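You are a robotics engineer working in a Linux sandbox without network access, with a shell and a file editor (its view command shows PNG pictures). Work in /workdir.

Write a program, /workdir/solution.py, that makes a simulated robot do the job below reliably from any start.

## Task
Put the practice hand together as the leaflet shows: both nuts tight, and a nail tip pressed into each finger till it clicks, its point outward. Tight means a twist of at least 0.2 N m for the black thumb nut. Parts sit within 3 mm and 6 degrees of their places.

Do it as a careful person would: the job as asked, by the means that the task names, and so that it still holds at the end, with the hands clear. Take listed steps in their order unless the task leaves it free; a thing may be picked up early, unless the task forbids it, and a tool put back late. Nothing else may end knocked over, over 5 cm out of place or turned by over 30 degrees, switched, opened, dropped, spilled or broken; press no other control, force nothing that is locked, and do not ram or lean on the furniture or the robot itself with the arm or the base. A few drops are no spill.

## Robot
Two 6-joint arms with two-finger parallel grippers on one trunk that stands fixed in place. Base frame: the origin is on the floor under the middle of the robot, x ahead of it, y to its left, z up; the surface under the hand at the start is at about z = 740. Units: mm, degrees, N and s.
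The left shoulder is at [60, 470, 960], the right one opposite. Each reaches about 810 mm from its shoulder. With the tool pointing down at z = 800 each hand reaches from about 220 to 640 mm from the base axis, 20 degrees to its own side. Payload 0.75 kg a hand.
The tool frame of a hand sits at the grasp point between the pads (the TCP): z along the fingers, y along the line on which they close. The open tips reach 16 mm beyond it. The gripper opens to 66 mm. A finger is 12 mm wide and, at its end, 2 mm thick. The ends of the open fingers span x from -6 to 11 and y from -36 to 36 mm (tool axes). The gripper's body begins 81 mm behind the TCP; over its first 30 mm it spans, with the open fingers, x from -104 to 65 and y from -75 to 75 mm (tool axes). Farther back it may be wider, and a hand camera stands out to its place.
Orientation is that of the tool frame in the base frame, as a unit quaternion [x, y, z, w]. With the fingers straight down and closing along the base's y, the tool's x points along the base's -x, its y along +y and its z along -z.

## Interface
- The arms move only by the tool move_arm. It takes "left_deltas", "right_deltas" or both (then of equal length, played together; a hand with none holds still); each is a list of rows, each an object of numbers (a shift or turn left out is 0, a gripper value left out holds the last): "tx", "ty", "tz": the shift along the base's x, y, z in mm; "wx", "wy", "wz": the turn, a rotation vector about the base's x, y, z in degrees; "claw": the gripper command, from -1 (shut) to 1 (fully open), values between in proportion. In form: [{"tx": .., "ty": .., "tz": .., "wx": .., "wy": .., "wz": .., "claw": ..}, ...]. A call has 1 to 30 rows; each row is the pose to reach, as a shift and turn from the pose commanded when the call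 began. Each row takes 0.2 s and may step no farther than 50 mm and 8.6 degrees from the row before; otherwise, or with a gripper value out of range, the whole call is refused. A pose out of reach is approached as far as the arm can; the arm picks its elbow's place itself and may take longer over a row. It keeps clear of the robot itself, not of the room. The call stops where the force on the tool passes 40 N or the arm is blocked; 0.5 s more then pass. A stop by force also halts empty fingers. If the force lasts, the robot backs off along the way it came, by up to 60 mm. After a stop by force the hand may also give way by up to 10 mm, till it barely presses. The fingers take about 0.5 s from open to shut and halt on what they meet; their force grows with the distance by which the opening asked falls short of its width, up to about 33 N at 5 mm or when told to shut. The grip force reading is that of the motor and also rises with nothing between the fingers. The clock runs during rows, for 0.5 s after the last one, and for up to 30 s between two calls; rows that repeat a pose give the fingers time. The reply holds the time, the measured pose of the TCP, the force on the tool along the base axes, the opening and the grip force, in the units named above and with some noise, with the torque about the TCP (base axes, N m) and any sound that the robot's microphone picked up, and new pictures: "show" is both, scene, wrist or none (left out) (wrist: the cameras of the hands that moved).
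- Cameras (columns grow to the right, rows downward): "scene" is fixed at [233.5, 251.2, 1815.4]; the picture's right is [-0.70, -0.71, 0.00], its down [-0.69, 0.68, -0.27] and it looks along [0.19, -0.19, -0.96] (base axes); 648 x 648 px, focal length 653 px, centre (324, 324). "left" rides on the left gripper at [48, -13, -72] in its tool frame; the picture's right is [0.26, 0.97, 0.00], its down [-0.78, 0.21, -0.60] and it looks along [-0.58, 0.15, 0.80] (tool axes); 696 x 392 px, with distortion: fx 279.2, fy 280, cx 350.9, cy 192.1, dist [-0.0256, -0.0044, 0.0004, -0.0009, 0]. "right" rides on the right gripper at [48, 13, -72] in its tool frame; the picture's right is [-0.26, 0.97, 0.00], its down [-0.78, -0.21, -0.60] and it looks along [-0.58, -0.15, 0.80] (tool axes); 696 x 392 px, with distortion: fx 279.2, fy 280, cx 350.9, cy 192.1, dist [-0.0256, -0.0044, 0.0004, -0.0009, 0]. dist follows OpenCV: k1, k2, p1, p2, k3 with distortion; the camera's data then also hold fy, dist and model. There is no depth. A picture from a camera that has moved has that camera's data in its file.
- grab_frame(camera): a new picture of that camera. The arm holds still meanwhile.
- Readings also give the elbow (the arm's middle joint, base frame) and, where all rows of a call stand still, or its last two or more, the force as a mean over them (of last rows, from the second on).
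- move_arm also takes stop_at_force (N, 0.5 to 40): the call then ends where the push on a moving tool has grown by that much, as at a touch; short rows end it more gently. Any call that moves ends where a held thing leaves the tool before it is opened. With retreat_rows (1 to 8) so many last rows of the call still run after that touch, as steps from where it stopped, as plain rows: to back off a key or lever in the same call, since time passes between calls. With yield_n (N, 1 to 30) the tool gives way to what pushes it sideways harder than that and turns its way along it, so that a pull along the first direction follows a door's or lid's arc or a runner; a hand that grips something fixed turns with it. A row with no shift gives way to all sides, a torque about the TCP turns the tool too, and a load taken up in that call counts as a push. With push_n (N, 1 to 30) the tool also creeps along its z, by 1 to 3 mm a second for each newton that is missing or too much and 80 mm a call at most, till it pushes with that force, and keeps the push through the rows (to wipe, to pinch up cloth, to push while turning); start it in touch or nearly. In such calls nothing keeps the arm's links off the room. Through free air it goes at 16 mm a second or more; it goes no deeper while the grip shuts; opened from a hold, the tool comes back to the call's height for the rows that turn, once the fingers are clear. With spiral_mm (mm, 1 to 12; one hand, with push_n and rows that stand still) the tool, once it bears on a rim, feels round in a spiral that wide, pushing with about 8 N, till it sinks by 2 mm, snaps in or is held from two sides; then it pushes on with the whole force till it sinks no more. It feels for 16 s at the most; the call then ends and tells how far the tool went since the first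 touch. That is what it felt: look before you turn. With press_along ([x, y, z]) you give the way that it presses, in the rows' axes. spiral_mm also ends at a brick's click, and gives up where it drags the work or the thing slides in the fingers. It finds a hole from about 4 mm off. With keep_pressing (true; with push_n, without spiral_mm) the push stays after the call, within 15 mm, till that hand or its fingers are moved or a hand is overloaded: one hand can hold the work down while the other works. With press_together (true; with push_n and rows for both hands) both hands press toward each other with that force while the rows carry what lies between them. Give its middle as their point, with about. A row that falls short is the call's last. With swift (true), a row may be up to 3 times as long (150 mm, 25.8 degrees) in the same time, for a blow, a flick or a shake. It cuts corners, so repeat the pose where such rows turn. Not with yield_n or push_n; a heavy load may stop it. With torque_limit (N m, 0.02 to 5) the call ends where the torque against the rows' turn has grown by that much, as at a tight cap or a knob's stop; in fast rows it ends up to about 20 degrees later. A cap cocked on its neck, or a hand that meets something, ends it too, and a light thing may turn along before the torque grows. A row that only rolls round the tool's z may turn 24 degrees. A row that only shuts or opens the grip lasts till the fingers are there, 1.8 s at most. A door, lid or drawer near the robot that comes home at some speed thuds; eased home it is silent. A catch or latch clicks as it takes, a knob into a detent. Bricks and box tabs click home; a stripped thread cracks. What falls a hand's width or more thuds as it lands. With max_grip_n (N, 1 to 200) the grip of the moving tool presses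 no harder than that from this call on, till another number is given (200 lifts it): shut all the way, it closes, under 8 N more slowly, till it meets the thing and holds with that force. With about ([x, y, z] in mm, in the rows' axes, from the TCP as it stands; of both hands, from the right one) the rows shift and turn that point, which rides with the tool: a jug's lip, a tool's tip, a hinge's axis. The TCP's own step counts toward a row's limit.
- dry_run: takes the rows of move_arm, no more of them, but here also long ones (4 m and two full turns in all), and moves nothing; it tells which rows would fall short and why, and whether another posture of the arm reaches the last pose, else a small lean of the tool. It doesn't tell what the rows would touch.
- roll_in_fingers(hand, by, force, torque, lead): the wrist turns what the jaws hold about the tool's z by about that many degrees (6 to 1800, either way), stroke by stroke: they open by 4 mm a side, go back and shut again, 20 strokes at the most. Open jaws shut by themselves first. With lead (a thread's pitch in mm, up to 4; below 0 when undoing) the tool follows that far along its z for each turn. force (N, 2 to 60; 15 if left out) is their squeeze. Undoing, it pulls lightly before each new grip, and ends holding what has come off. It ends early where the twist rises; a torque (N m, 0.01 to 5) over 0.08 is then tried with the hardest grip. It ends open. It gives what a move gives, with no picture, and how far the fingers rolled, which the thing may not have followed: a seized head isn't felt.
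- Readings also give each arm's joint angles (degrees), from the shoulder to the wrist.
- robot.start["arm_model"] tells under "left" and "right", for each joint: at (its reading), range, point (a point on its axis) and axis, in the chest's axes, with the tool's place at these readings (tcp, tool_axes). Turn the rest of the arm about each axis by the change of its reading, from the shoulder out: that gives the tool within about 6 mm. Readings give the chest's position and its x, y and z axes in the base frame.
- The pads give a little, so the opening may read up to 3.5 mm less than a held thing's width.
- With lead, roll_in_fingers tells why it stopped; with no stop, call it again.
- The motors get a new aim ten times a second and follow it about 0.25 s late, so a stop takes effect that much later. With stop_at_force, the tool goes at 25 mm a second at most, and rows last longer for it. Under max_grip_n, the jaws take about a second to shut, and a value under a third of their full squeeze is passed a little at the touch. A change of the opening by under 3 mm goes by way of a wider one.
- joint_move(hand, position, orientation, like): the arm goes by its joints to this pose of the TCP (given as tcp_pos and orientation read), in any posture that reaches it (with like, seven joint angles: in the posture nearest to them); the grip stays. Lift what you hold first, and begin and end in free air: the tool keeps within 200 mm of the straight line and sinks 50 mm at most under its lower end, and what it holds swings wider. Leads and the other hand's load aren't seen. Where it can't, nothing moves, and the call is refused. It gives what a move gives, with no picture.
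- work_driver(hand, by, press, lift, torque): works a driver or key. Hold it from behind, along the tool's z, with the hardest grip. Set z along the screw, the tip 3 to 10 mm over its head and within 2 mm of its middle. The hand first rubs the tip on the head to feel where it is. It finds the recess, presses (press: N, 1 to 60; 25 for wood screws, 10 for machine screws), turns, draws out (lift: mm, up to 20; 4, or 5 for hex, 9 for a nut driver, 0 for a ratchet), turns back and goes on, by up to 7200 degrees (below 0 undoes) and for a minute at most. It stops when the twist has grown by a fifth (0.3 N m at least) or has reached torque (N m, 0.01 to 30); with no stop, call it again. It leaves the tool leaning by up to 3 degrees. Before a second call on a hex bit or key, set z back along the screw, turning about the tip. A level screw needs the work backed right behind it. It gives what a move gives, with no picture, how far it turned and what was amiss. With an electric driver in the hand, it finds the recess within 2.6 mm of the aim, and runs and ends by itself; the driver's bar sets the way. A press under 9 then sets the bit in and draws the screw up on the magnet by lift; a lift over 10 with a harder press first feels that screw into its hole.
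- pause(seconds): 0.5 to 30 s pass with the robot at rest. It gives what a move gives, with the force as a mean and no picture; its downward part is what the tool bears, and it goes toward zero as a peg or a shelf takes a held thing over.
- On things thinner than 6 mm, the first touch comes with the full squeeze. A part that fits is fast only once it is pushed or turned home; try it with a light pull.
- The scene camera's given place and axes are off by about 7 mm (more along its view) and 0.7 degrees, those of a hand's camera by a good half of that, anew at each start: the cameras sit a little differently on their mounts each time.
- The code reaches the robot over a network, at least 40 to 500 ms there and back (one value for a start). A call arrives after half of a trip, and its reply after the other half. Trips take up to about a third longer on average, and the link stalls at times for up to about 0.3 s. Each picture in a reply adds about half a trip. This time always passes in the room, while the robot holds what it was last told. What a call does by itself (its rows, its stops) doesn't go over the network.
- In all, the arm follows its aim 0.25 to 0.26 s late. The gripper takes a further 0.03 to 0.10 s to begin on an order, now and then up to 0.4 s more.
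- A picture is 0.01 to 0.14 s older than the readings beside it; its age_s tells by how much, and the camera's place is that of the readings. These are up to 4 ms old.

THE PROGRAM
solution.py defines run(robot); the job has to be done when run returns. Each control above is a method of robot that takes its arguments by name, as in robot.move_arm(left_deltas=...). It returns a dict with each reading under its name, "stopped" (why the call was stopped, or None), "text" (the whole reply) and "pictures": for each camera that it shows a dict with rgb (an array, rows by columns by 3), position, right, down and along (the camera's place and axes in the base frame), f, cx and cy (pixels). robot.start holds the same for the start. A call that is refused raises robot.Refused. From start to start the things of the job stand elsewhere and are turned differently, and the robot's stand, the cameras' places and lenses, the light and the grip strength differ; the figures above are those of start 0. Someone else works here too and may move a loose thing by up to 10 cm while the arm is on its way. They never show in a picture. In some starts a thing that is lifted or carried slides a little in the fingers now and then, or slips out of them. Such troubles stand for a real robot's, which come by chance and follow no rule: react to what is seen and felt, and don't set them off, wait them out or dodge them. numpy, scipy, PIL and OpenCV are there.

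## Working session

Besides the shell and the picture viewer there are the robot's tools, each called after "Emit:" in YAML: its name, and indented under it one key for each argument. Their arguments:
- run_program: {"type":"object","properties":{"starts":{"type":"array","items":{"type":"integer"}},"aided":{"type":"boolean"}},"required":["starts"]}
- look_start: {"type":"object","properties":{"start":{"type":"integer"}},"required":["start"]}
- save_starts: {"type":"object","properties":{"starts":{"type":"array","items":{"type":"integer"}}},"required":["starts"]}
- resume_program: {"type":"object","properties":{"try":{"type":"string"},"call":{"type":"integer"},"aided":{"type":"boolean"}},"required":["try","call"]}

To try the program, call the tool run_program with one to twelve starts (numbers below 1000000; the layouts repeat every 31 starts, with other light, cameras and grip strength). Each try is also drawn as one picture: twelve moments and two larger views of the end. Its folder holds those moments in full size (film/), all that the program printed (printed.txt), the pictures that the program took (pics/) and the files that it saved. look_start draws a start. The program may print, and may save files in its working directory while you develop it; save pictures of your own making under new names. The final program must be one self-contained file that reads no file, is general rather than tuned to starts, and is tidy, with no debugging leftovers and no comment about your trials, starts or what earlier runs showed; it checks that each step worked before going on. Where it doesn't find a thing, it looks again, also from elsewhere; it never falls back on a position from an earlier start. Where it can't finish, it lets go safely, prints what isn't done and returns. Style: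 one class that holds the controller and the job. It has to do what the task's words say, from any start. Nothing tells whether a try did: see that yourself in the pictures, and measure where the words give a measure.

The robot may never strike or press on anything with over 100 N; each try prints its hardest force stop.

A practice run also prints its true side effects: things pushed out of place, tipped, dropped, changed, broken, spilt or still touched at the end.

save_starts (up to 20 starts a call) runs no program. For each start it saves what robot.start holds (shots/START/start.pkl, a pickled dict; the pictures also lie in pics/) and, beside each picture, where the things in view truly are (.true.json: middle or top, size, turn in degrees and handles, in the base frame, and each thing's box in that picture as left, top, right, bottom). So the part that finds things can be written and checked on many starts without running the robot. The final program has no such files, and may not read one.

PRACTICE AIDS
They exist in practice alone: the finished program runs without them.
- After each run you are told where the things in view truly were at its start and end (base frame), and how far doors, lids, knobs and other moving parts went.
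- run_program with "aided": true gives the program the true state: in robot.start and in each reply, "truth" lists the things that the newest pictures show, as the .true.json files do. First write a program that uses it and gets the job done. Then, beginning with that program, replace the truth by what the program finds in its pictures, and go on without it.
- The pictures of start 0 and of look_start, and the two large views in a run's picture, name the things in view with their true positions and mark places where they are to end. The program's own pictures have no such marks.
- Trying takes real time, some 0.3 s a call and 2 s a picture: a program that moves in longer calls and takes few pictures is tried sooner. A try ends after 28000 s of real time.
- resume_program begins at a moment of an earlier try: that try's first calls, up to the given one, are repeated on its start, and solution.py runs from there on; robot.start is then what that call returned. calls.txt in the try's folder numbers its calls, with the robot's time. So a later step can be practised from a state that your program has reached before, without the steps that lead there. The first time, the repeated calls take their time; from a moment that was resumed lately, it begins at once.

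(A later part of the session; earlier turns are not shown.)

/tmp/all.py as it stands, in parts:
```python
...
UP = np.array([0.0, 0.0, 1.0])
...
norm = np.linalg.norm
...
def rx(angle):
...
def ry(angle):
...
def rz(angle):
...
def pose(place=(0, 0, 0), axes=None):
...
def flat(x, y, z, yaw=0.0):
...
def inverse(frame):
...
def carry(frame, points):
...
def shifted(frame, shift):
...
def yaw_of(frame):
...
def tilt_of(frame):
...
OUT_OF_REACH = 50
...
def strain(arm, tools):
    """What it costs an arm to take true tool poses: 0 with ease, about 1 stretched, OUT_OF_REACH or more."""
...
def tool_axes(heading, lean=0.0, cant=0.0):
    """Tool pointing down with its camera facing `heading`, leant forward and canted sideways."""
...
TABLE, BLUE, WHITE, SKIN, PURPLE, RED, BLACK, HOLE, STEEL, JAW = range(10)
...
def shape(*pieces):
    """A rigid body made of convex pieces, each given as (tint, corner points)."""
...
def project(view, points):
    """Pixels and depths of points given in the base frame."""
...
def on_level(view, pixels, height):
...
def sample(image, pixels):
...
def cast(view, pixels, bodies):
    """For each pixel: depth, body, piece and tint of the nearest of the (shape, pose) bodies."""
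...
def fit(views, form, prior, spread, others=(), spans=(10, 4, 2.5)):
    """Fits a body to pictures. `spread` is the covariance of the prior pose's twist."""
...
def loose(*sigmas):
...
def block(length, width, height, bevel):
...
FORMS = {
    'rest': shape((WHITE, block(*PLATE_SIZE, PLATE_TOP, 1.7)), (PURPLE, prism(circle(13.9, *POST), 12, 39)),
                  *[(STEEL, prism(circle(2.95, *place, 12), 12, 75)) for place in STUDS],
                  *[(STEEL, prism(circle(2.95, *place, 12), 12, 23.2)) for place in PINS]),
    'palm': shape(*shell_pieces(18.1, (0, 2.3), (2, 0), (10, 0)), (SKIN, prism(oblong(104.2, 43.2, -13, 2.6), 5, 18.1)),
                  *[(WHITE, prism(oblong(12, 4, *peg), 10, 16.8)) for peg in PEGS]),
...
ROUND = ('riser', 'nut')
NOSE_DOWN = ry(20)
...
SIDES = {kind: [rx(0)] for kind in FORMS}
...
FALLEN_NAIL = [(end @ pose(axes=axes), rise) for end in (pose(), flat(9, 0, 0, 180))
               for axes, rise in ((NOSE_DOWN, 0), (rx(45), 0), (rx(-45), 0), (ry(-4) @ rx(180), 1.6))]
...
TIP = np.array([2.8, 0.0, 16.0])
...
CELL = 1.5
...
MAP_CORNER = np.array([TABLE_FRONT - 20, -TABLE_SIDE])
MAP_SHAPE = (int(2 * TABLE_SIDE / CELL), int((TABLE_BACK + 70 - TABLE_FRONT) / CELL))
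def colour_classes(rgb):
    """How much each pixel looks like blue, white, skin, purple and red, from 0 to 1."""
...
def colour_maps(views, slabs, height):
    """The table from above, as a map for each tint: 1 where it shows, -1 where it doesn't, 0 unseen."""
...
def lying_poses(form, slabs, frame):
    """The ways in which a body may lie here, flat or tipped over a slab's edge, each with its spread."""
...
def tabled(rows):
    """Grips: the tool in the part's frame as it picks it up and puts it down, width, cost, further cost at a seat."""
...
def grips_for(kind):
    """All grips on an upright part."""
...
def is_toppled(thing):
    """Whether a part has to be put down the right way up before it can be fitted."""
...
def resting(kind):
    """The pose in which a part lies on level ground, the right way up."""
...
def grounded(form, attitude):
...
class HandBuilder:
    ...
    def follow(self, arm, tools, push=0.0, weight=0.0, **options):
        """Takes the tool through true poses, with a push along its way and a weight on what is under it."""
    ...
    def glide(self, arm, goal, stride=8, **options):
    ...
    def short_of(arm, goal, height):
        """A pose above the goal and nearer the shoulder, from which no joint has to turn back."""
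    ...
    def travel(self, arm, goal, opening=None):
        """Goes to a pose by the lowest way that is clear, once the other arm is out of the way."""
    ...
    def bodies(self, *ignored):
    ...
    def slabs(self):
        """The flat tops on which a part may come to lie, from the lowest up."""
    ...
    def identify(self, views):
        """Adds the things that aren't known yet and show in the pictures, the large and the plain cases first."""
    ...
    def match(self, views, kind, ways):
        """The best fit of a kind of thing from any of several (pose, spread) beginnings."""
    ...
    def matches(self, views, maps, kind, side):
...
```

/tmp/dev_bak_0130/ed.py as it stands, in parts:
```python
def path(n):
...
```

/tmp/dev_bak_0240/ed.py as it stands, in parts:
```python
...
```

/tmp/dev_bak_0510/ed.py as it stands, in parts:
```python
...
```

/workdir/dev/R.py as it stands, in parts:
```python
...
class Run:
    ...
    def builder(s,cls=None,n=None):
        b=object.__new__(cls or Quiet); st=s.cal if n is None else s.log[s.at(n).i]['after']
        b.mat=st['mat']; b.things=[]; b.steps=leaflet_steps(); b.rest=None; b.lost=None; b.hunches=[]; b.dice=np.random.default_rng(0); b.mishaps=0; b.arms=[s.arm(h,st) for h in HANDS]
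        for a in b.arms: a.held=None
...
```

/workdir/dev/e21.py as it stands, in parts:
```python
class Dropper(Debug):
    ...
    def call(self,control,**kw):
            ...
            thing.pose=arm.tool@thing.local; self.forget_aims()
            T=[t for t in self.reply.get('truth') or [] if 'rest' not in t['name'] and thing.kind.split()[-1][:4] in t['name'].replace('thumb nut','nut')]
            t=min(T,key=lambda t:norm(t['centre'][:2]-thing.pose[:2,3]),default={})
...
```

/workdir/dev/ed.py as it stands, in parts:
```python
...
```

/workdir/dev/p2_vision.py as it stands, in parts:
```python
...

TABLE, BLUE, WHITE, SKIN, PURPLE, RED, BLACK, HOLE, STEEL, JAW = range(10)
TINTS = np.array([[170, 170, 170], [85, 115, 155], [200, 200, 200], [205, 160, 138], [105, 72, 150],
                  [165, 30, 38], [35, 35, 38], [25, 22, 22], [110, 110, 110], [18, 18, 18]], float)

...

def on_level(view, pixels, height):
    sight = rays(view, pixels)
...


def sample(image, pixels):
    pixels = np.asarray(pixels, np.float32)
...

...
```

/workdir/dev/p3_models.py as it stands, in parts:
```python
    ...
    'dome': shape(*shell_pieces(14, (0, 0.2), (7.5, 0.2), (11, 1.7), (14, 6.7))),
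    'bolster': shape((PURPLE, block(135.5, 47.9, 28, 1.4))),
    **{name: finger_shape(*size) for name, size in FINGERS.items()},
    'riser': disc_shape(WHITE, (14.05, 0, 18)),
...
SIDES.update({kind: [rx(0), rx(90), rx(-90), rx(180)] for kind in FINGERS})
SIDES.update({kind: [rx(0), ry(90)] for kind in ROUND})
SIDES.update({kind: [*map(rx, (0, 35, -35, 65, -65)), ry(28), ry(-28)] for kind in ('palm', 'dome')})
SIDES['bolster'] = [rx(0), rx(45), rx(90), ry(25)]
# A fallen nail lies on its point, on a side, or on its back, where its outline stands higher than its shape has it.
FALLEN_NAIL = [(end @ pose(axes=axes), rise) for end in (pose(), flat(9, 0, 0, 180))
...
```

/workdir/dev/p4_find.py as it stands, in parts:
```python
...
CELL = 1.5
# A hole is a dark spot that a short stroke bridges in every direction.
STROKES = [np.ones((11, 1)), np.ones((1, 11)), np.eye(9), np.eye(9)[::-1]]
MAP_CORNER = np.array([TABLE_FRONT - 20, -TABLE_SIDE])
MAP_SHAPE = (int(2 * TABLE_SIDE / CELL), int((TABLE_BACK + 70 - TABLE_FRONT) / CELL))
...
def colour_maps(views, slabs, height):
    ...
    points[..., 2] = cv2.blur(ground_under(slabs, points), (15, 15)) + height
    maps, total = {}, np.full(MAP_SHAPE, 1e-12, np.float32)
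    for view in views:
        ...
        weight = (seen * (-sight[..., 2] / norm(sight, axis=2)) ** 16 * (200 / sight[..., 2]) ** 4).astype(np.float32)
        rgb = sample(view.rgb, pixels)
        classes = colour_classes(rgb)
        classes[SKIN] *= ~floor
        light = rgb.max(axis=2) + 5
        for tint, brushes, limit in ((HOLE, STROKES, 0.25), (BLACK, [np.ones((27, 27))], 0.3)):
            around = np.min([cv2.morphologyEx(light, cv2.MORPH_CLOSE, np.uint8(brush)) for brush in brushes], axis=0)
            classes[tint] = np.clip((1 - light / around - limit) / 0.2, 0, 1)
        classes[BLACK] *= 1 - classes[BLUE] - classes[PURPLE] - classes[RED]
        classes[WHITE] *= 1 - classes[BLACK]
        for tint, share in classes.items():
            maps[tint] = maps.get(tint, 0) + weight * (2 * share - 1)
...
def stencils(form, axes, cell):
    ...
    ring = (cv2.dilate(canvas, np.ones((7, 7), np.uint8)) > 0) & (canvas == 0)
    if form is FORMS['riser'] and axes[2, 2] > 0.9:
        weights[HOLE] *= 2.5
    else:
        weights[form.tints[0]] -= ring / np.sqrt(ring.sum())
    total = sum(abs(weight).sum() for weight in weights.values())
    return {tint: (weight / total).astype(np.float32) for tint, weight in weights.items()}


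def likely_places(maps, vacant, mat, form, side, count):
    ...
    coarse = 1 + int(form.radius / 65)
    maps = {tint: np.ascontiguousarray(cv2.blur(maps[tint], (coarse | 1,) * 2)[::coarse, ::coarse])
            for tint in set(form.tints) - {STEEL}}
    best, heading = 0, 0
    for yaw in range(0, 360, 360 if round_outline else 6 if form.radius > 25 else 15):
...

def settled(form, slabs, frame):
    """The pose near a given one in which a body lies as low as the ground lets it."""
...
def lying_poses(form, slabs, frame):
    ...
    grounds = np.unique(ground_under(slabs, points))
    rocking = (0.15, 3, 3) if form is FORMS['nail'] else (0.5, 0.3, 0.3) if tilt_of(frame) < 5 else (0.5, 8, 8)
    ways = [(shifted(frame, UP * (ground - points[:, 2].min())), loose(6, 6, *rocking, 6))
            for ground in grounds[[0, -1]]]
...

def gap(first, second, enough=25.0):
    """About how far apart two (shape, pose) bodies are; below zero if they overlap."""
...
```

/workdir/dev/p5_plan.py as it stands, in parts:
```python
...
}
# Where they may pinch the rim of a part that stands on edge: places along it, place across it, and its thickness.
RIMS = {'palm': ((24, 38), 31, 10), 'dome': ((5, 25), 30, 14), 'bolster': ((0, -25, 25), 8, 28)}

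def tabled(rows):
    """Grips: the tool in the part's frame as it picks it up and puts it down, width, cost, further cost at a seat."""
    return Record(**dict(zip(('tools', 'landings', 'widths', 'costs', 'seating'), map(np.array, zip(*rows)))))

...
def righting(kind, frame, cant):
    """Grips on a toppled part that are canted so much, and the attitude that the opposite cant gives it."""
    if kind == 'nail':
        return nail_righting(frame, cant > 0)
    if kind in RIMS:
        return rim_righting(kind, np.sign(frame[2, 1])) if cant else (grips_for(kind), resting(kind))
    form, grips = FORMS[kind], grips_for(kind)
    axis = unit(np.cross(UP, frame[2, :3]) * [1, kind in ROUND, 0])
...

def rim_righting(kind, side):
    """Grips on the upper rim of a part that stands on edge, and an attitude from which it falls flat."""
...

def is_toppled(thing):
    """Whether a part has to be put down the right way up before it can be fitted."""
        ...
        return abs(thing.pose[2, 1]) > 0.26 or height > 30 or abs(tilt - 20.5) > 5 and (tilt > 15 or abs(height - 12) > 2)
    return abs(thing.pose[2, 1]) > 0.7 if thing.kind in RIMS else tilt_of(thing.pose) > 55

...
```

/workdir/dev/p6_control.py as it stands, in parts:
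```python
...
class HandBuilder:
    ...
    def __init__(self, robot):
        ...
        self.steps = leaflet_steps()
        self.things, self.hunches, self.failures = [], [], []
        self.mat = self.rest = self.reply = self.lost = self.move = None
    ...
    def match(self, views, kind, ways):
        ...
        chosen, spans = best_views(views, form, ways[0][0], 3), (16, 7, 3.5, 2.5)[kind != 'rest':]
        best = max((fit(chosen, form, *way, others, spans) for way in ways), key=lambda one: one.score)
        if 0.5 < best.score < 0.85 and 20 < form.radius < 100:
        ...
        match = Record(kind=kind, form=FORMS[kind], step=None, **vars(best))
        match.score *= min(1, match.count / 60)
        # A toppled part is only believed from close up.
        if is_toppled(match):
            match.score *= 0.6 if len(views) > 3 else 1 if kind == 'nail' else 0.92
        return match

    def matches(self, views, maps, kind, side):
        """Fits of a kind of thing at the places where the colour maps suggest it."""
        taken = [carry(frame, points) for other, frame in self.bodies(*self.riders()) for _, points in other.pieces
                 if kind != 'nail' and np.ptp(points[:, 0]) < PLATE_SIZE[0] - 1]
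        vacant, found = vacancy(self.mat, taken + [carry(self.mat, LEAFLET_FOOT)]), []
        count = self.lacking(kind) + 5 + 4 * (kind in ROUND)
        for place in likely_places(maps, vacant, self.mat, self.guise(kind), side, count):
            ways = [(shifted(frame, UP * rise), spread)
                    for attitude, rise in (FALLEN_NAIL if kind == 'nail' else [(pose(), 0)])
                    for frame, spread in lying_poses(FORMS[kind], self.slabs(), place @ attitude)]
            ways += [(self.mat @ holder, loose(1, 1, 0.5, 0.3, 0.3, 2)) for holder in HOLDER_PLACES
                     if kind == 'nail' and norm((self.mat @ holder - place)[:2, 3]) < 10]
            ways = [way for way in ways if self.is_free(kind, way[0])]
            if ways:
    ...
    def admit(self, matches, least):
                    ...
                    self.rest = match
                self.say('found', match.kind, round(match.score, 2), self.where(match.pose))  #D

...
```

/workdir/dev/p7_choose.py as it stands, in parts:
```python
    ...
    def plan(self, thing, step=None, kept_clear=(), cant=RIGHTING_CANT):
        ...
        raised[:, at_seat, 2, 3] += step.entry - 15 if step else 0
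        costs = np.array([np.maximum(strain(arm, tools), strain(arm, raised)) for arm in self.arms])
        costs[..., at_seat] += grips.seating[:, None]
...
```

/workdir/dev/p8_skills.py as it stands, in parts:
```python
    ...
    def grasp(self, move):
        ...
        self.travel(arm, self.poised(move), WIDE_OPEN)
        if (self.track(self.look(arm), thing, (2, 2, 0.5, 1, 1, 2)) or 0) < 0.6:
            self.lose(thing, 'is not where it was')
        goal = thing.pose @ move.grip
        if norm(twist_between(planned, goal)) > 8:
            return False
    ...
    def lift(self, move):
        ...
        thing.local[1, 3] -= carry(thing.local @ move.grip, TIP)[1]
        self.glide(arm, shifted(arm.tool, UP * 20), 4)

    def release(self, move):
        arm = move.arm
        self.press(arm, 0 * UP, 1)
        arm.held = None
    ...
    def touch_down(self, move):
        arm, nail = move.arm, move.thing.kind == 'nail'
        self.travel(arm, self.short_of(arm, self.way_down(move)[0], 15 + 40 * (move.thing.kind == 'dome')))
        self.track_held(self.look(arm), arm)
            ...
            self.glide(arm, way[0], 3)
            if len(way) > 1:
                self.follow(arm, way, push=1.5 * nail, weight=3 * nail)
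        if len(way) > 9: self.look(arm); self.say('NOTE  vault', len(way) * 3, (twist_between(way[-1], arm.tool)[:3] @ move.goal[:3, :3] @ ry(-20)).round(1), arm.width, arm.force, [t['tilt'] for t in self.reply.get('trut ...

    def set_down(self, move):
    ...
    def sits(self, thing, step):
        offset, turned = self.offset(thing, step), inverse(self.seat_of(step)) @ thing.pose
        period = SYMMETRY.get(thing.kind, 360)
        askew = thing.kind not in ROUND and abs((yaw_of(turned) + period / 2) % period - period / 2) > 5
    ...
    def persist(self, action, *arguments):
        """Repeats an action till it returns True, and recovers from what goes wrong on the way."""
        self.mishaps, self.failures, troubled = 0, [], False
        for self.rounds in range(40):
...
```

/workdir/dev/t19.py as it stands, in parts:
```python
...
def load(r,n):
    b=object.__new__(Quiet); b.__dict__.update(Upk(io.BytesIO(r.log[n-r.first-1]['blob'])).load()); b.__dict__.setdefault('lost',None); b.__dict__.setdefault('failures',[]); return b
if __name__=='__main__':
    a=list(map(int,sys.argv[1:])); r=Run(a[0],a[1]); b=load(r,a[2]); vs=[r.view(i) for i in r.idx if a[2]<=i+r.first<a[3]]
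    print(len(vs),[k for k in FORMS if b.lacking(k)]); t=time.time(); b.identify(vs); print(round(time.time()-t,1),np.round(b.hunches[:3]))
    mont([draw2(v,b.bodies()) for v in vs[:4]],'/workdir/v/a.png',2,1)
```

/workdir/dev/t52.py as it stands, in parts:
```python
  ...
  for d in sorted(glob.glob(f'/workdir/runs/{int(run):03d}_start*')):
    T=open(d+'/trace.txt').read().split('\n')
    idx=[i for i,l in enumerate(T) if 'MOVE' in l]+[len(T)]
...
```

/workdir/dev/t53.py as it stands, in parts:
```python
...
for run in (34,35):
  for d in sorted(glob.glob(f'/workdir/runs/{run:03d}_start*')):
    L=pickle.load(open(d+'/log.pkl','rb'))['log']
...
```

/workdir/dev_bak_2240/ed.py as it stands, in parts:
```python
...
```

```bash
cd /workdir/dev; python3 - <<'EOF'
from ed import *
rep(2,"""TABLE, BLUE, WHITE, SKIN, PURPLE, RED, BLACK, HOLE, STEEL, JAW = range(10)""","""TABLE, BLUE, WHITE, SKIN, PURPLE, RED, BLACK, HOLE, STEEL, JAW, SLATE = range(11)""")
rep(2,"""[110, 110, 110], [18, 18, 18]], float)""","""[110, 110, 110], [18, 18, 18], [49, 43, 48]], float)""")
sub(2,"def on_level(","def sample(","")
rep(3,"""    'bolster': shape((PURPLE, block(135.5, 47.9, 28, 1.4))),
""","""    'bolster': shape((PURPLE, block(135.5, 47.9, 16, 1.4) + 12 * UP), (SLATE, block(135.5, 47.9, 14, 1.4))),
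""")
rep(3,"""SIDES.update({kind: [*map(rx, (0, 35, -35, 65, -65)), ry(28), ry(-28)] for kind in ('palm', 'dome')})
SIDES['bolster'] = [rx(0), rx(45), rx(90), ry(25)]
""","""SIDES.update({kind: [*map(rx, (0, 35, -35, 65, -65, 180)), ry(28), ry(-28)] for kind in ('palm', 'dome')})
SIDES['bolster'] = [*map(rx, (0, 45, 90, 135, 180)), ry(25), ry(155)]
""")
rep(4,"""        for tint, brushes, limit in ((HOLE, STROKES, 0.25), (BLACK, [np.ones((27, 27))], 0.3)):
            around = np.min([cv2.morphologyEx(light, cv2.MORPH_CLOSE, np.uint8(brush)) for brush in brushes], axis=0)
            classes[tint] = np.clip((1 - light / around - limit) / 0.2, 0, 1)
        classes[BLACK] *= 1 - classes[BLUE] - classes[PURPLE] - classes[RED]
""","""        neutral = 1 - classes[BLUE] - classes[PURPLE] - classes[RED]
        for tint, (brushes, limits) in DARK_PATCHES.items():
            around = np.min([cv2.morphologyEx(light, cv2.MORPH_CLOSE, np.uint8(brush)) for brush in brushes], axis=0)
            classes[tint] = np.interp(1 - light / around, limits, (0, 1)) * (1 if tint == HOLE else neutral)
""")
rep(4,"""# A hole is a dark spot that a short stroke bridges in every direction.
STROKES = [np.ones((11, 1)), np.ones((1, 11)), np.eye(9), np.eye(9)[::-1]]
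""","""# A patch of a dark tint is bridged by each of some brushes, and is darker than its surroundings by a share.
DARK_PATCHES = {HOLE: ([np.ones((11, 1)), np.ones((1, 11)), np.eye(9), np.eye(9)[::-1]], (0.25, 0.45)),
                BLACK: ([np.ones((27, 27))], (0.3, 0.5)), SLATE: ([np.ones((49, 49))], (0.3, 0.5)),
                STEEL: ([np.ones((27, 27))], (0.04, 0.14))}
""")
rep(4,"""    if form is FORMS['riser'] and axes[2, 2] > 0.9:
        weights[HOLE] *= 2.5
    else:
        weights[form.tints[0]] -= ring / np.sqrt(ring.sum())
""","""    if form is FORMS['riser'] and axes[2, 2] > 0.9:
        weights[HOLE] *= 2.5
    else:
        weights[max(masks, key=lambda tint: masks[tint].sum())] -= ring / np.sqrt(ring.sum())
        if form is FORMS['riser']:
            weights = {WHITE: weights[WHITE], STEEL: weights[WHITE]}
""")
rep(4,"""    maps = {tint: np.ascontiguousarray(cv2.blur(maps[tint], (coarse | 1,) * 2)[::coarse, ::coarse])
            for tint in set(form.tints) - {STEEL}}
""","""    maps = {tint: np.ascontiguousarray(cv2.blur(maps[tint], (coarse | 1,) * 2)[::coarse, ::coarse]) for tint in maps}
""")
rep(4,"""def gap(first, second""",'''def colour_agreement(views, form, frame, others):
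    """The share of a body's showing surface that isn't of a wrong colour."""
    agreement = [1.0]
    for view in views:
        pixels = project(view, carry(frame, 0.7 * form.samples + 0.3 * form.middle))[0]
        _, body, _, tints = cast(view, pixels, [(form, frame)] + others)
        classes = colour_classes(sample(view.rgb, pixels))
        wrong = np.max([abs(classes[tint] - (tints == tint)) for tint in (PURPLE, SKIN, RED)], axis=0)
        agreement += list(1 - wrong[(body == 0) & (sample(view.clear, pixels) > 0.99)])
    return np.mean(agreement)


def gap(first, second''')
rep(6,"""        match.score *= min(1, match.count / 60)
""","""        match.score *= min(1, match.count / 60) * min(1, colour_agreement(chosen, form, match.pose, others) / 0.55)
        match.agree = colour_agreement(chosen, form, match.pose, others)  #D
""")
rep(6,"""self.say('found', match.kind, round(match.score, 2), self.where(match.pose))""","""self.say('found', match.kind, round(match.score, 2), self.where(match.pose), round(match.agree, 2))""")
EOF
cat > t54.py <<'EOF'
# re-identify after drops: t54.py RUN [START:CALL ...]
from t19 import *
import re
from multiprocessing import Pool
def one(a):
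    run,st,n=a; r=Run(run,st); b=load(r,n+1); idx=[i for i in r.idx if i+r.first>=n][:3]; vs=[r.view(i) for i in idx]
    out=[]; b.say=lambda *a: out.append(' '.join(' '.join(str(x).split()) for x in a)); t=time.time(); k=b.lost.kind; b.identify(vs)
    T=[t for t in r.log[idx[-1]]['reply'].get('truth') or [] if 'rest' not in t['name'] and k.split()[-1][:4] in t['name'].replace('thumb nut','nut') and all(o.kind!=k or o is b.things[-1] and out or norm(carry(o.pose,o.form.middle)[:2]-t['centre'][:2])>25 for o in b.things) and k.split()[0][:4] in t['name']]
    return f"{st}:{n} {k} {[(list(map(int,t['centre'])),t['tilt']) for t in T][:2]} -> {'; '.join(out) or np.round(b.hunches[:2]).tolist()} {time.time()-t:.0f}s"
if __name__=='__main__':
    run=int(sys.argv[1]); A=[(run,*map(int,a.split(':'))) for a in sys.argv[2:] if ':' in a]
    if not A:
        for d in sorted(glob.glob(f'/workdir/runs/{run:03d}_start*')):
            for l in open(d+'/trace.txt'):
                if re.search('TROUBLE.*(dropped|slipped)',l) and (len(sys.argv)<3 or re.search(sys.argv[2],l)): A.append((run,int(d.split('start')[-1]),int(l[1:].split()[0])))
    with Pool(2,maxtasksperchild=2) as p:
        for s in p.imap(one,A): print(s)
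EOF
time python3 t54.py 35
```

```text
223:173 riser [([382, 269, 755], 0), ([319, 211, 755], 0)] -> found riser 0.93 [358.1 264.2 746. -0.9 0.1] 1.0 1s
223:246 bolster [([419, 247, 760], 180)] -> [[226.0, -334.0, 793.0], [231.0, -295.0, 800.0]] 6s
234:212 bolster [([386, 14, 772], 180)] -> [[237.0, -241.0, 764.0], [237.0, -241.0, 764.0]] 9s
238:152 riser [([178, 104, 59], 90)] -> [[343.0, -19.0, 759.0], [343.0, -19.0, 759.0]] 3s
239:222 bolster [([358, 25, 772], 0)] -> found bolster 0.82 [3.505e+02 1.380e+01 7.576e+02 1.520e+01 3.000e-01] 1.0 1s
239:348 long finger [([351, -173, 756], 74)] -> found long finger 0.89 [ 338.5 -176.7 754.5 -139.3 72.5] 1.0 12s
239:423 medium finger [([525, -336, 755], 0)] -> found medium finger 0.96 [ 517.8 -346.5 747. -129.1 2.1] 0.97 4s
239:503 dome [([377, 90, 801], 0)] -> found dome 0.79 [369.8 78.1 795.6 -93.2 1.6] 1.0 1s
239:534 nut [([554, 46, 758], 90)] -> found nut 0.83 [543.4 28.2 759.1 -26. 90.4] 1.0 2s
239:955 nail [([413, -159, 751], 177)] -> found nail 0.94 [ 411.3 -169.7 752. -175.4 173.1] 1.0 2s
239:973 nail [([393, -202, 751], 173)] -> found nail 0.9 [ 384.9 -217. 752. 67.7 174.4] 1.0 2s
239:1487 nail [([427, -211, 751], 175)] -> found nail 0.92 [ 423.7 -226. 752. 136.2 175.4] 0.98 2s
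241:178 riser [([361, 57, 767], 0)] -> found riser 0.85 [3.552e+02 8.180e+01 7.582e+02 1.000e-01 0.000e+00] 0.99 1s
241:227 bolster [([380, 16, 772], 180)] -> found bolster 0.81 [374.1 39.8 785.8 15. 178.7] 0.97 5s
242:196 bolster [([382, -25, 781], 22)] -> found bolster 0.96 [385.4 -23.6 767.5 167. 19.2] 1.0 13s
242:277 palm [([437, 228, 761], 5)] -> found palm 0.83 [ 443.3 232.1 753.3 -124.1 5.7] 0.86 2s
242:371 long finger [([508, -192, 755], 0)] -> found long finger 0.99 [ 512.1 -187. 745.7 -151.8 0. ] 0.97 4s
242:468 dome [([360, 137, 801], 34)] -> found dome 0.91 [368.7 141.5 796.2 -67. 34.1] 0.99 15s
242:514 nut [([349, 111, 772], 120)] -> [[348.0, 116.0, 770.0], [348.0, 116.0, 770.0]] 5s
242:766 nut [([325, 301, 764], 0), ([414, 319, 815], 0)] -> [[332.0, 307.0, 759.0], [335.0, 303.0, 746.0]] 4s
243:529 nut [([320, -470, 746], 0)] -> found nut 0.9 [ 3.243e+02 -4.742e+02 7.404e+02 -1.000e+00 1.000e-01] 0.81 1s
243:720 nail [([375, -91, 790], 44)] -> found nail 0.83 [ 381.6 -89.3 791.6 -108.9 41.3] 0.94 2s
244:219 bolster [([361, -6, 772], 0)] -> found bolster 0.89 [3.614e+02 9.000e+00 7.570e+02 1.639e+02 1.000e-01] 1.0 2s
244:267 palm [([529, 296, 764], 7)] -> found palm 0.79 [ 530.2 311.5 755.5 -146. 7.5] 0.92 12s
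244:341 medium finger [([493, -257, 755], 0)] -> found medium finger 0.97 [ 494.2 -242.1 746.7 117.6 1.8] 0.94 1s
244:461 dome [([474, 213, 758], 8)] -> found dome 0.9 [474.1 226.7 751.7 -48.6 6.9] 0.99 2s
245:173 riser [([562, 193, 759], 90)] -> [[468.0, -208.0, 760.0], [468.0, -208.0, 760.0]] 4s
245:346 riser [([492, 53, 771], 90)] -> [[459.0, -316.0, 782.0], [459.0, -65.0, 758.0]] 4s
247:153 riser [([413, 202, 759], 90)] -> found riser 0.74 [415.9 190.8 760.7 168.9 89.5] 1.0 2s
247:228 riser [([394, 93, 767], 0)] -> found riser 0.9 [399.9 90.4 759.6 176.9 1.4] 1.0 1s
247:250 bolster [([395, 46, 772], 180)] -> [[259.0, -319.0, 764.0], [259.0, -319.0, 764.0]] 8s
248:209 bolster [([447, -49, 778], 162)] -> found bolster 0.9 [ 438.3 -41.7 792.1 -161.6 163.9] 0.73 12s
249:148 riser [([1011, -223, 9], 0)] -> [[413.0, -104.0, 760.0], [413.0, -104.0, 760.0]] 3s
real	1m22.356s
user	2m33.375s
sys	0m4.782s
```

```bash
cd /workdir/dev; cat > t55.py <<'EOF'
from t19 import *
ims=[]
for st,n,tint,kind,side in ((223,246,SLATE,'bolster',rx(180)),(247,250,SLATE,'bolster',rx(180)),(245,346,STEEL,'riser',ry(90)),(245,173,STEEL,'riser',ry(90))):
    r=Run(35,st); b=load(r,n+1); vs=[r.view(i) for i in [i for i in r.idx if i>=n][:3]]
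    m=colour_maps(vs,b.slabs(),14)
    im=np.uint8(np.dstack([m[tint]]*3)*127+128)
    f=b.matches(vs,m,kind,side)
    for x in f:
        p=(carry(inverse(b.mat)@x.pose,x.form.middle)[:2]-MAP_CORNER)/CELL
        cv2.putText(im,f'{x.score*100:.0f}',tuple(p.astype(int)),0,0.4,(0,0,255))
    ims.append(im[100:760])
cv2.imwrite('/workdir/v/a.png',np.hstack(ims))
EOF
python3 t55.py
```

```text
(no output)
```

View /workdir/v/a.png

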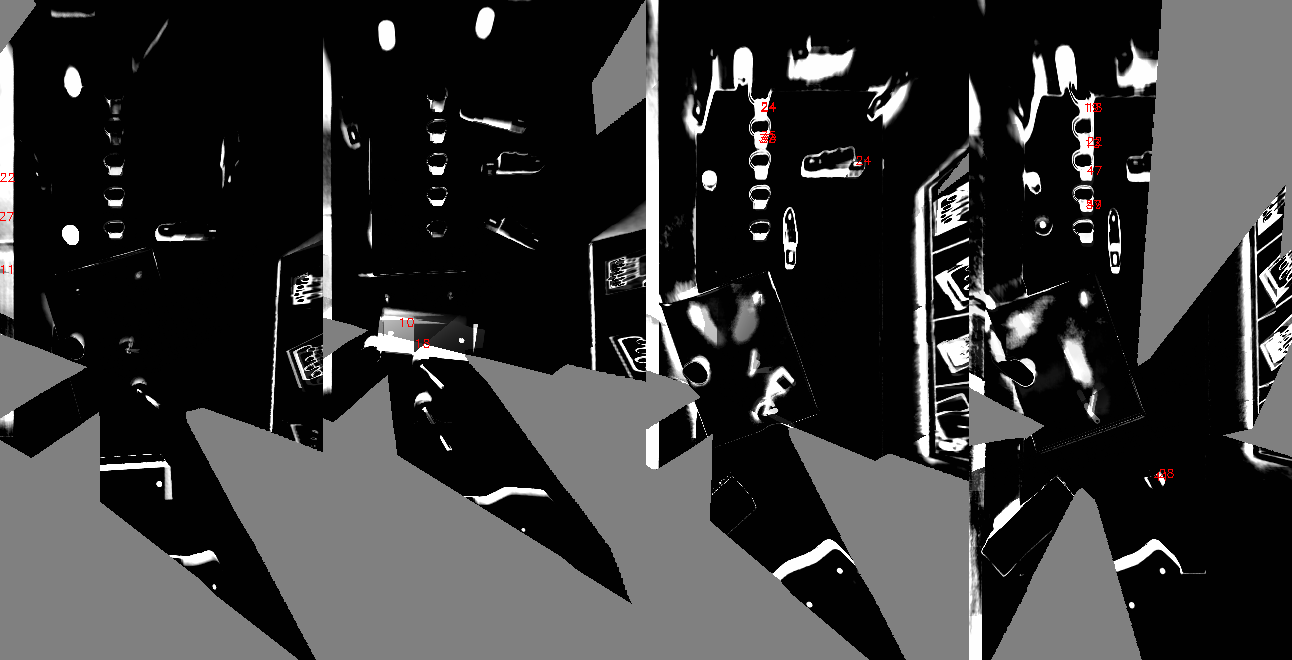

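```bash
cd /workdir/dev; python3 - <<'EOF'
from ed import *
rep(4,"""                BLACK: ([np.ones((27, 27))], (0.3, 0.5)), SLATE: ([np.ones((49, 49))], (0.3, 0.5)),
                STEEL: ([np.ones((27, 27))], (0.04, 0.14))}
""","""                BLACK: ([np.ones((27, 27))], (0.3, 0.5)), STEEL: ([np.ones((15, 15))], (0.04, 0.14))}
""")
rep(4,"""        classes[WHITE] *= 1 - classes[BLACK]
""","""        classes[SLATE] = classes[WHITE] * np.interp(light, (100, 130), (1, 0))
        classes[WHITE] *= 1 - classes[BLACK]
""")
rep(4,"""            weights = {WHITE: weights[WHITE], STEEL: weights[WHITE]}
""","""            # On a white ground it shows only by the shade round it.
            halo = cv2.GaussianBlur(np.float32(ring), (0, 0), 2)
            weights[STEEL] = 0.2 * (halo - halo.mean() / 2)
""")
rep(4,"np.full(MAP_SHAPE, 1e-12, np.float32)","np.full(MAP_SHAPE, 3e-4, np.float32)")
EOF
python3 t54.py 35 'riser|bolster'
```

```text
223:173 riser [([382, 269, 755], 0), ([319, 211, 755], 0)] -> found riser 0.93 [358.1 264.2 746. -0.9 0.1] 1.0 1s
223:246 bolster [([419, 247, 760], 180)] -> found bolster 0.97 [396.2 240.6 773.9 -3. 176.6] 0.85 4s
234:212 bolster [([386, 14, 772], 180)] -> found bolster 0.93 [370.7 7.1 787.8 6.8 175.7] 0.95 8s
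238:152 riser [([178, 104, 59], 90)] -> [[443.0, 52.0, 759.0], [443.0, 52.0, 759.0]] 5s
239:222 bolster [([358, 25, 772], 0)] -> found bolster 0.82 [3.505e+02 1.380e+01 7.576e+02 1.520e+01 3.000e-01] 1.0 1s
241:178 riser [([361, 57, 767], 0)] -> found riser 0.85 [3.552e+02 8.180e+01 7.582e+02 1.000e-01 0.000e+00] 0.99 1s
241:227 bolster [([380, 16, 772], 180)] -> found bolster 0.81 [374.1 39.8 785.8 15. 178.7] 0.97 6s
242:196 bolster [([382, -25, 781], 22)] -> found bolster 0.96 [385.4 -23.6 767.5 167. 19.2] 1.0 12s
244:219 bolster [([361, -6, 772], 0)] -> found bolster 0.89 [3.614e+02 9.000e+00 7.570e+02 1.639e+02 1.000e-01] 1.0 1s
245:173 riser [([562, 193, 759], 90)] -> [[376.0, -33.0, 758.0], [376.0, -33.0, 758.0]] 4s
245:346 riser [([492, 53, 771], 90)] -> found riser 0.8 [504. 68.4 771.8 -25. 90.5] 1.0 2s
247:153 riser [([413, 202, 759], 90)] -> [[351.0, -9.0, 759.0], [350.0, -5.0, 758.0]] 4s
247:228 riser [([394, 93, 767], 0)] -> found riser 0.9 [399.9 90.4 759.6 176.9 1.4] 1.0 1s
247:250 bolster [([395, 46, 772], 180)] -> found bolster 0.94 [ 400.3 43.1 786.8 -173.7 179.3] 1.0 9s
248:209 bolster [([447, -49, 778], 162)] -> found bolster 0.9 [438.3 -41.8 792.1 18.4 163.8] 0.73 11s
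249:148 riser [([1011, -223, 9], 0)] -> [[339.0, 15.0, 758.0], [339.0, 15.0, 758.0]] 5s
```

```bash
cd /workdir/dev; python3 - <<'EOF'
from ed import *
sub(4,"""    if form is FORMS['riser'] and axes[2, 2] > 0.9:""","""    total = sum(abs""","""    if form is FORMS['riser'] and axes[2, 2] > 0.9:
        weights[HOLE] *= 2.5
    elif form is FORMS['riser'] and axes[2, 0] > 0.9:
        # One of a lying riser's two like sides stands for it on a white ground, where only the shade round it shows.
        halo = cv2.GaussianBlur(np.float32(ring), (0, 0), 2)
        weights = {STEEL: halo - halo.mean() / 2}
    else:
        weights[max(masks, key=lambda tint: masks[tint].sum())] -= ring / np.sqrt(ring.sum())
""")
sub(3,"SIDES.update({kind: [rx(0), ry(90)] for kind in ROUND})","SYMMETRY","""SIDES.update({kind: [*map(rx, (0, 35, -35, 65, -65, 180)), ry(28), ry(-28)] for kind in ('palm', 'dome')})
SIDES.update(bolster=[*map(rx, (0, 45, 90, 135, 180)), ry(25), ry(155)], riser=[*map(ry, (0, 90, -90))],
             nut=[*map(ry, (0, 50, 90, 130))])
# Poses that look alike from above, each with a rise. A nail on its back stands higher than its shape has it.
LOOKALIKES = {'nail': [(end @ pose(axes=axes), rise) for end in (pose(), flat(9, 0, 0, 180))
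                       for axes, rise in ((NOSE_DOWN, 0), (rx(45), 0), (rx(-45), 0), (ry(-4) @ rx(180), 1.6))],
              'nut': [(pose(), 0), (pose(13 * UP, rx(180)), 0)]}
""")
rep(6,"""            ways = [(shifted(frame, UP * rise), spread)
                    for attitude, rise in (FALLEN_NAIL if kind == 'nail' else [(pose(), 0)])
                    for frame, spread in lying_poses(FORMS[kind], self.slabs(), place @ attitude)]
""","""            ways = [(shifted(frame, UP * rise), spread) for attitude, rise in LOOKALIKES.get(kind, [(pose(), 0)])
                    for frame, spread in lying_poses(FORMS[kind], self.slabs(), place @ attitude)]
""")
sub(6,"        best = max((fit(chosen, form, *way, others, spans) for way in ways)","    def matches(","""        # A toppled part is only believed from close up.
        doubt = 0.6 if len(views) > 3 else 1 if kind == 'nail' else 0.92

        def judged(*arguments):
            match = Record(kind=kind, form=FORMS[kind], step=None, **vars(fit(chosen, form, *arguments)))
            match.score *= min(1, match.count / 60) * (doubt if is_toppled(match) else 1)
            return match

        best = max((judged(*way, others, spans) for way in ways), key=lambda one: one.score)
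        if 0.45 < best.score < 0.85 and 20 < form.radius < 100:
            leaning = judged(best.pose, loose(3, 3, 3, 15, 8, 3), others, (5, 4, 3, 2.5))
            best = leaning if leaning.score > best.score + 0.1 else best
        best.agree = colour_agreement(chosen, form, best.pose, others)  #D
        best.score *= min(1, colour_agreement(chosen, form, best.pose, others) / 0.55)
        best.score -= 0.03 * sum(norm(best.pose[:3, 3] - ghost) < 10 for ghost in self.ghosts)
        return best

""")
rep(6,"self.things, self.hunches, self.failures = [], [], []","self.things, self.hunches, self.ghosts, self.failures = [], [], [], []")
rep(8,"""(2, 2, 0.5, 1, 1, 2)) or 0) < 0.6:
            self.lose(thing, 'is not where it was')
        goal =""","""(2, 2, 0.5, 1, 1, 2)) or 0) < 0.6:
            self.ghosts.append(thing.pose[:3, 3])
            self.lose(thing, 'is not where it was')
        goal =""")
rep(8,"self.mishaps, self.failures, troubled = 0, [], False","self.mishaps, self.ghosts, self.failures, troubled = 0, [], [], False")
rep(8,"""        self.glide(arm, shifted(arm.tool, UP * 20), 4)

    def release""","""        height = arm.tool[2, 3]
        self.glide(arm, shifted(arm.tool, UP * 20), 4)
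        if arm.tool[2, 3] < height + 9:
            self.release(move)
            self.lose(thing, 'does not come up')

    def release""")
sub(5,"# Where they may pinch the rim","\n\ndef tabled","""# Where they pinch the rim of a part that stands on edge: places along it, place across it, and its thickness.
RIMS = {'palm': ((24, 38), 31, 10), 'dome': ((5, 25), 30, 14), 'bolster': ((0, -20, 20), 8, 28)}
# Where they pinch a part that lies on its back, and its width there.
HEELS = {'palm': ((-50, 0, 5), 57), 'dome': ((-48, 0, 5), 58), 'bolster': ((-52, 0, 11), 48),
         'nail': ((0.8, 0, 2.7), 14)}
""")
sub(5,"    if kind == 'nail':\n        return nail_righting","    form, grips = FORMS[kind]","""    if kind in HEELS:
        return turning_over(kind, rz(-yaw_of(frame)) @ frame[:3, :3], cant > 0)
    cant *= 1.35 if kind == 'nut' and tilt_of(frame) > 135 else 1
""")
sub(5,"def rim_righting","def is_toppled",'''def turning_over(kind, lying, upright):
    """Grips on a toppled nail or flat part, and the attitude in which it is put down: righted, or else as it lies.

    On its back it is gripped at its heel and vaulted over its far end, so that it lands in another grip. A nail on its
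    side is gripped end to end and rolled over. A flat part on edge is taken by its rim and leant till it falls flat.
    """
    on_back, across = lying[2, 2] < -0.7, (HEELS[kind][0], 0, HEELS[kind][1], TIP)
    along = ((0, 0, -0.5), 90, 8, TIP) if on_back else ((5, 0, 1.3), 90, 28.5, TIP - 2 * UP)
    if not upright:
        attitude, ways = lying, [(across, ry(lean), ry(lean)) for lean in (-22, 22)]
        if kind == 'nail':
            ways += [(along, rx(lean), rx(lean)) for lean in (0, -15, 15, -28, 28)]
            ways += [(((x, 0, 2), 0, 3, TIP + rise * UP), ry(lean), ry(lean)) for lean in (-25, 25)
                     for x, rise in ((14, -1), (5, 3.5)) if abs(lying[2, 1]) > 0.8]
        elif not on_back:
            return grips_for(kind), resting(kind)
    elif on_back:
        attitude = rz(180) @ resting(kind)[:3, :3]
        ways = [(across, ry(-first), ry(last)) for first, last in ((34, 34), (28, 40), (39, 29), (20, 42))]
    elif kind == 'nail':
        attitude, ways = rx(0), [(along, lying @ rx(lean), rx(lean)) for lean in range(-42, 43, 7)]
    else:
        (places, rim, thickness), side = RIMS[kind], np.sign(lying[2, 1])
        attitude, leans = rx(42 * side), [rx(-90 * side) @ ry(lean) for lean in range(-45, 46, 15)]
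        ways = [(((x, side * rim, thickness / 2), 0, thickness, TIP), lying @ lean, attitude @ lean)
                for x in places for lean in leans]
    rows = [(pose(point, lying.T @ first @ tool_axes(yaw + flip)) @ pose(-pad),
             pose(point, attitude.T @ last @ tool_axes(yaw + flip)) @ pose(-pad), width,
             4 * (2 - first[2, 2] - last[2, 2]), 0)
            for (point, yaw, width, pad), first, last in ways for flip in (0, 180)]
    return tabled(rows), grounded(FORMS[kind], attitude)


''')
rep(5,"lying[2, 2] < -0.7,","lying[2, 2] < -0.6,")
rep(5,"    return abs(thing.pose[2, 1]) > 0.7 if thing.kind in RIMS else tilt_of(thing.pose) > 55","    return abs(thing.pose[2, 1]) > 0.7 or thing.pose[2, 2] < 0 if thing.kind in RIMS else tilt_of(thing.pose) > 55")
rep(8,"""        arm, nail = move.arm, move.thing.kind == 'nail'
        self.travel(arm, self.short_of(arm, self.way_down""","""        arm = move.arm
        self.travel(arm, self.short_of(arm, self.way_down""")
rep(8,"""            if len(way) > 1:
                self.follow(arm, way, push=1.5 * nail, weight=3 * nail)
""","""            if len(way) > 1:
                forced = move.thing.kind == 'nail' or len(way) > 15
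                self.follow(arm, way, push=1.5 * forced, weight=3 * forced)
""")
EOF
sed -i "s/b.__dict__.setdefault('failures',\[\]);/b.__dict__.setdefault('failures',[]); b.__dict__.setdefault('ghosts',[]);/" t19.py; sed -i "s/b.hunches=\[\];/b.hunches=[]; b.ghosts=[];/" R.py
python3 t54.py 35 'riser|nut'
cat > t51.py <<'EOF'
from t19 import *
for st,n in ((223,246),(234,212),(247,250),(248,209)):
    r=Run(35,st); b=load(r,n+1); vs=[r.view(i) for i in [i for i in r.idx if i>=n][:3]]; b.identify(vs)
    th=b.things[-1]; s=[s for s in b.steps if s.kind==th.kind][0]
    m=b.plan(th,s); print(m.cost)
    if m.cost<OUT_OF_REACH:
        th.local=inverse(m.grip); w=b.way_down(m)
        print(m.arm.name,carry(m.grip,TIP),180-tilt_of(th.pose@m.grip),b.where(m.goal),180-tilt_of(m.goal@m.landing),len(w),w[0][:3,3].round(),w[len(w)//3][:3,3].round(),w[-1][:3,3].round(),tilt_of(w[0]@th.local))
EOF
python3 t51.py
```

```text
223:173 riser [([382, 269, 755], 0), ([319, 211, 755], 0)] -> found riser 0.93 [358.1 264.2 746. -0.9 0.1] 1.0 1s
238:152 riser [([178, 104, 59], 90)] -> [[433.0, 344.0, 758.0], [433.0, 344.0, 758.0]] 5s
239:534 nut [([554, 46, 758], 90)] -> found nut 0.83 [543.4 28.2 759.1 -26. 90.4] 1.0 5s
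241:178 riser [([361, 57, 767], 0)] -> found riser 0.85 [355.2 81.8 758.2 0.1 0. ] 0.99 1s
242:514 nut [([349, 111, 772], 120)] -> [[348.0, 116.0, 770.0], [348.0, 116.0, 770.0]] 11s
242:766 nut [([325, 301, 764], 0), ([414, 319, 815], 0)] -> [[332.0, 307.0, 759.0], [335.0, 303.0, 746.0]] 8s
243:529 nut [([320, -470, 746], 0)] -> found nut 0.9 [ 3.243e+02 -4.742e+02 7.404e+02 -1.000e+00 1.000e-01] 0.81 1s
245:173 riser [([562, 193, 759], 90)] -> [[376.0, -33.0, 758.0], [376.0, -33.0, 758.0]] 4s
245:346 riser [([492, 53, 771], 90)] -> found riser 0.65 [503.9 68.4 771.9 136.2 90.2] 1.0 5s
247:153 riser [([413, 202, 759], 90)] -> found riser 0.74 [417.7 208.6 760.8 171. 90.3] 1.0 2s
247:228 riser [([394, 93, 767], 0)] -> found riser 0.9 [399.9 90.4 759.6 176.9 1.4] 1.0 1s
249:148 riser [([1011, -223, 9], 0)] -> [[316.0, 293.0, 754.0], [316.0, 293.0, 754.0]] 4s
found bolster 0.9 [396.2 240.6 773.9 -3. 176.6] 0.85
1.4608301809908337
left [-52.   0.  11.] 19.99999999999997 [358.2 289.5 746.  179.6   0. ] 42.00000403193869 39 [264. 290. 871.] [347. 290. 875.] [423. 289. 768.] 116.70913767752745
found bolster 0.85 [370.7 7.1 787.8 6.8 175.7] 0.95
1.3608072247390517
left [-52.   0.  11.] 21.999999999999716 [518.5 213.4 775.6 -60.1 175.7] 22.000001091515344 1 [498. 251. 778.] [498. 251. 778.] [498. 251. 778.] 175.66142910281258
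found bolster 0.79 [ 400.3 41.9 787.8 -173.8 171.8] 1.0
1.0951005212328915
left [-52.   0.  11.] 21.999999999999858 [391.1 301.7 777.3 120.5 171.8] 22.000000552272326 1 [417. 261. 783.] [417. 261. 783.] [417. 261. 783.] 171.7934807056754
found bolster 0.82 [438.3 -41.8 792.1 18.4 163.8] 0.73
1.525619216512469
right [-52.   0.  11.] 19.99999999999983 [ 351.5 -494.2  740.  -149.8    0. ] 41.99999923398437 42 [ 260. -548.  860.] [ 335. -504.  871.] [ 407. -462.  768.] 123.57412625477647
```

```bash
cd /workdir/dev; python3 - <<'EOF'
from ed import *
rep(4,"""    rocking = (0.15, 3, 3) if form is FORMS['nail'] else (0.5, 0.3, 0.3) if tilt_of(frame) < 5 else (0.5, 8, 8)
""","""    sway = np.interp(tilt_of(frame), (0, 20, 160, 180), (0.3, 8, 8, 2))
    rocking = (0.15, 3, 3) if form is FORMS['nail'] else (0.5, sway, sway)
""")
rep(6,"""            ways = [(shifted(frame, UP * rise), spread) for attitude, rise in LOOKALIKES.get(kind, [(pose(), 0)])
""","""            ways = [(shifted(frame, UP * rise), spread) for attitude, rise in lookalikes(kind, side)
""")
sub(3,"# Poses that look alike","SYMMETRY","")
rep(4,"def settled(form",'''def lookalikes(kind, side):
    """Turns after which a part on this side looks much the same from above, each with how far it then seems raised."""
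    if kind == 'nail':
        return [(end @ pose(axes=axes), rise) for end in (pose(), flat(9, 0, 0, 180))
                for axes, rise in ((NOSE_DOWN, 0), (rx(45), 0), (rx(-45), 0), (ry(-4) @ rx(180), 1.6))]
    middle = FORMS[kind].middle
    angles = (0, 180) if kind == 'nut' else (0, 45, 90, 135) if kind == 'riser' and side[2, 2] < 0.9 else (0,)
    return [(pose(middle, rx(angle)) @ pose(-middle), 0) for angle in angles]


def settled(form''')
rep(3,"nut=[*map(ry, (0, 50, 90, 130))]","nut=[*map(ry, (0, 55, 90))]")
rep(7,"""        costs = np.array([np.maximum(strain(arm, tools)""","""        if cant and thing.kind in RIMS and is_on_back(thing.pose):
            raised[:, 1:] = spots @ pose(thing.form.half[0] * VAULT) @ grips.landings[:, None]
        costs = np.array([np.maximum(strain(arm, tools)""")
rep(5,"on_back, across = lying[2, 2] < -0.6,","on_back, across = is_on_back(lying),")
rep(5,"def is_toppled(thing):","def is_on_back(frame):\n    return frame[2, 2] < -0.6\n\n\ndef is_toppled(thing):")
rep(5,"""         'nail': ((0.8, 0, 2.7), 14)}
""","""         'nail': ((0.8, 0, 2.7), 14)}
# From where its heel comes as it is vaulted over, in halves of its length.
VAULT = np.array([2.3, 0, 1.8])
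""")
EOF
python3 t51.py;  python3 t54.py 35 245:346; cat > t56.py <<'EOF'
from t19 import *
run,st,n=map(int,sys.argv[1:4])
r=Run(run,st); b=load(r,n+1); vs=[r.view(i) for i in [i for i in r.idx if i>=n][:3]]
F=[]; od=b.doubtful
def d(m): F[:]=m; return od(m)
b.doubtful=d; k=len(b.things); b.identify(vs); F=sorted(F,key=lambda m:-m.score)[:4]
for m in F: print(m.kind,round(m.score,2),m.count,b.where(m.pose),round(m.agree,2))
ims=[]
for v in vs:
    c=project(v,carry(F[0].pose,F[0].form.middle))[0]; R=int(max(50,F[0].form.radius*2)); c=np.clip(c,R,np.array(v.rgb.shape[1::-1])-R).astype(int)
    ims.append(draw2(v,b.bodies()[:k]+[(F[0].form,F[0].pose)],250//R,(c[0]-R,c[1]-R,c[0]+R,c[1]+R),0.7))
mont(ims,'/workdir/v/a.png',3,1)
EOF
python3 t56.py 35 242 514
```

```text
found bolster 0.89 [395.8 240.6 774. -3.5 177.1] 0.86
1.4648024692700694
left [-52.   0.  11.] 20.00000000000003 [358.2 289.5 746.  179.6   0. ] 42.00000403193869 40 [263. 290. 870.] [344. 290. 875.] [423. 289. 768.] 117.29767225953523
found bolster 0.86 [370.7 7. 787.7 6.8 174.9] 0.95
1.3613507486499967
left [-52.   0.  11.] 21.99999999999997 [344.2 513.9 769.9 119.9 174.9] 21.999998908484457 1 [368. 471. 775.] [368. 471. 775.] [368. 471. 775.] 174.87116458095315
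found bolster 0.79 [ 400.3 41.9 787.8 -173.8 171.8] 1.0
1.0951005212328915
left [-52.   0.  11.] 21.999999999999858 [391.1 301.7 777.3 120.5 171.8] 22.000000552272326 1 [417. 261. 783.] [417. 261. 783.] [417. 261. 783.] 171.7934807056754
found bolster 0.82 [438.2 -41.8 792.1 18.4 163.8] 0.73
1.5333893145769224
right [-52.   0.  11.] 20.00000000000003 [ 351.5 -494.2  740.  -149.8    0. ] 41.99999923398437 42 [ 259. -548.  860.] [ 335. -504.  871.] [ 407. -462.  768.] 123.6829722775451
245:346 riser [([492, 53, 771], 90)] -> found riser 0.83 [503.9 68.5 771.8 -85.7 90.2] 1.0 3s
found nut 0.65 [422.8 -99.4 754. 45. 49.2] 0.85
nut 0.65 68 [422.8 -99.4 754.   45.   49.2] 0.85
nut 0.65 68 [422.8 -99.4 754.   45.   49.2] 0.85
nut 0.55 161 [348.4 115.9 770.1  -0.6  77.5] 0.48
nut 0.55 161 [348.4 115.9 770.1  -0.6  77.5] 0.48
```

View /workdir/v/a.png

```text
read_image /workdir/v/a.png failed: ret.returncode=1, ret.stderr=b'convert: the picture is 6915x1600 pixels; each side may be at most 4096\n'
```

```bash
cd /workdir/dev; python3 - <<'EOF'
from ed import *
rep(4,"""        classes = colour_classes(sample(view.rgb, pixels))
        wrong = np.max([abs(classes[tint] - (tints == tint)) for tint in (PURPLE, SKIN, RED)], axis=0)
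""","""        rgb = sample(view.rgb, pixels)
        classes = colour_classes(rgb)
        wrong = np.max([abs(classes[tint] - (tints == tint)) for tint in (PURPLE, SKIN, RED)], axis=0)
        wrong = np.where(tints == BLACK, np.interp(rgb.max(axis=1), (85, 125), (0, 1)), wrong)
""")
EOF
sed -i 's/(c\[0\]-R,c\[1\]-R,c\[0\]+R,c\[1\]+R)/(c[0]-R,c[1]-R,2*R,2*R)/' t56.py; grep -n "def draw" -A8 V.py | head -12; python3 t56.py 35 247 250; cp ../v/a.png ../v/b.png;  python3 t56.py 35 242 514; python3 -c "
import cv2,numpy as np
a,b=[cv2.imread(f'/workdir/v/{n}.png') for n in 'ab']; b=cv2.resize(b,(a.shape[1],a.shape[0])); cv2.imwrite('/workdir/v/a.png',np.vstack([a,b]))"
```

```text
6:def draw(view,items,scale=1,box=None,gamma=1):
7-    im=img(view)
8-    if gamma!=1: im=(255*(im/255)**gamma).astype(np.uint8)
9-    o=np.zeros(2)
10-    if box is not None:
11-        x0,y0,w,h=map(int,box); o=np.array([x0,y0]); im=cv2.warpAffine(im,np.float32([[1,0,-x0],[0,1,-y0]]),(w,h))
12-    im=cv2.resize(im,None,fx=scale,fy=scale,interpolation=cv2.INTER_CUBIC)
13-    for it in items:
14-        if isinstance(it,tuple):
found bolster 0.79 [ 400.3 41.9 787.8 -173.8 171.8] 1.0
bolster 0.79 323 [ 400.3   41.9  787.8 -173.8  171.8] 1.0
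bolster 0.41 332 [ 297.  -181.1  769.    89.9  171.7] 1.0
bolster 0.34 381 [396.7  43.7 811.2   7.4 153.7] 1.0
bolster 0.31 292 [400.1  38.3 786.   11.4 178.7] 1.0
found nut 0.65 [422.8 -99.4 754. 45. 49.2] 0.95
nut 0.65 68 [422.8 -99.4 754.   45.   49.2] 0.95
nut 0.65 68 [422.8 -99.4 754.   45.   49.2] 0.95
nut 0.65 148 [354.7 119.8 764.2 -48.7  36.1] 0.82
nut 0.65 148 [354.7 119.8 764.2 -48.7  36.1] 0.82
```

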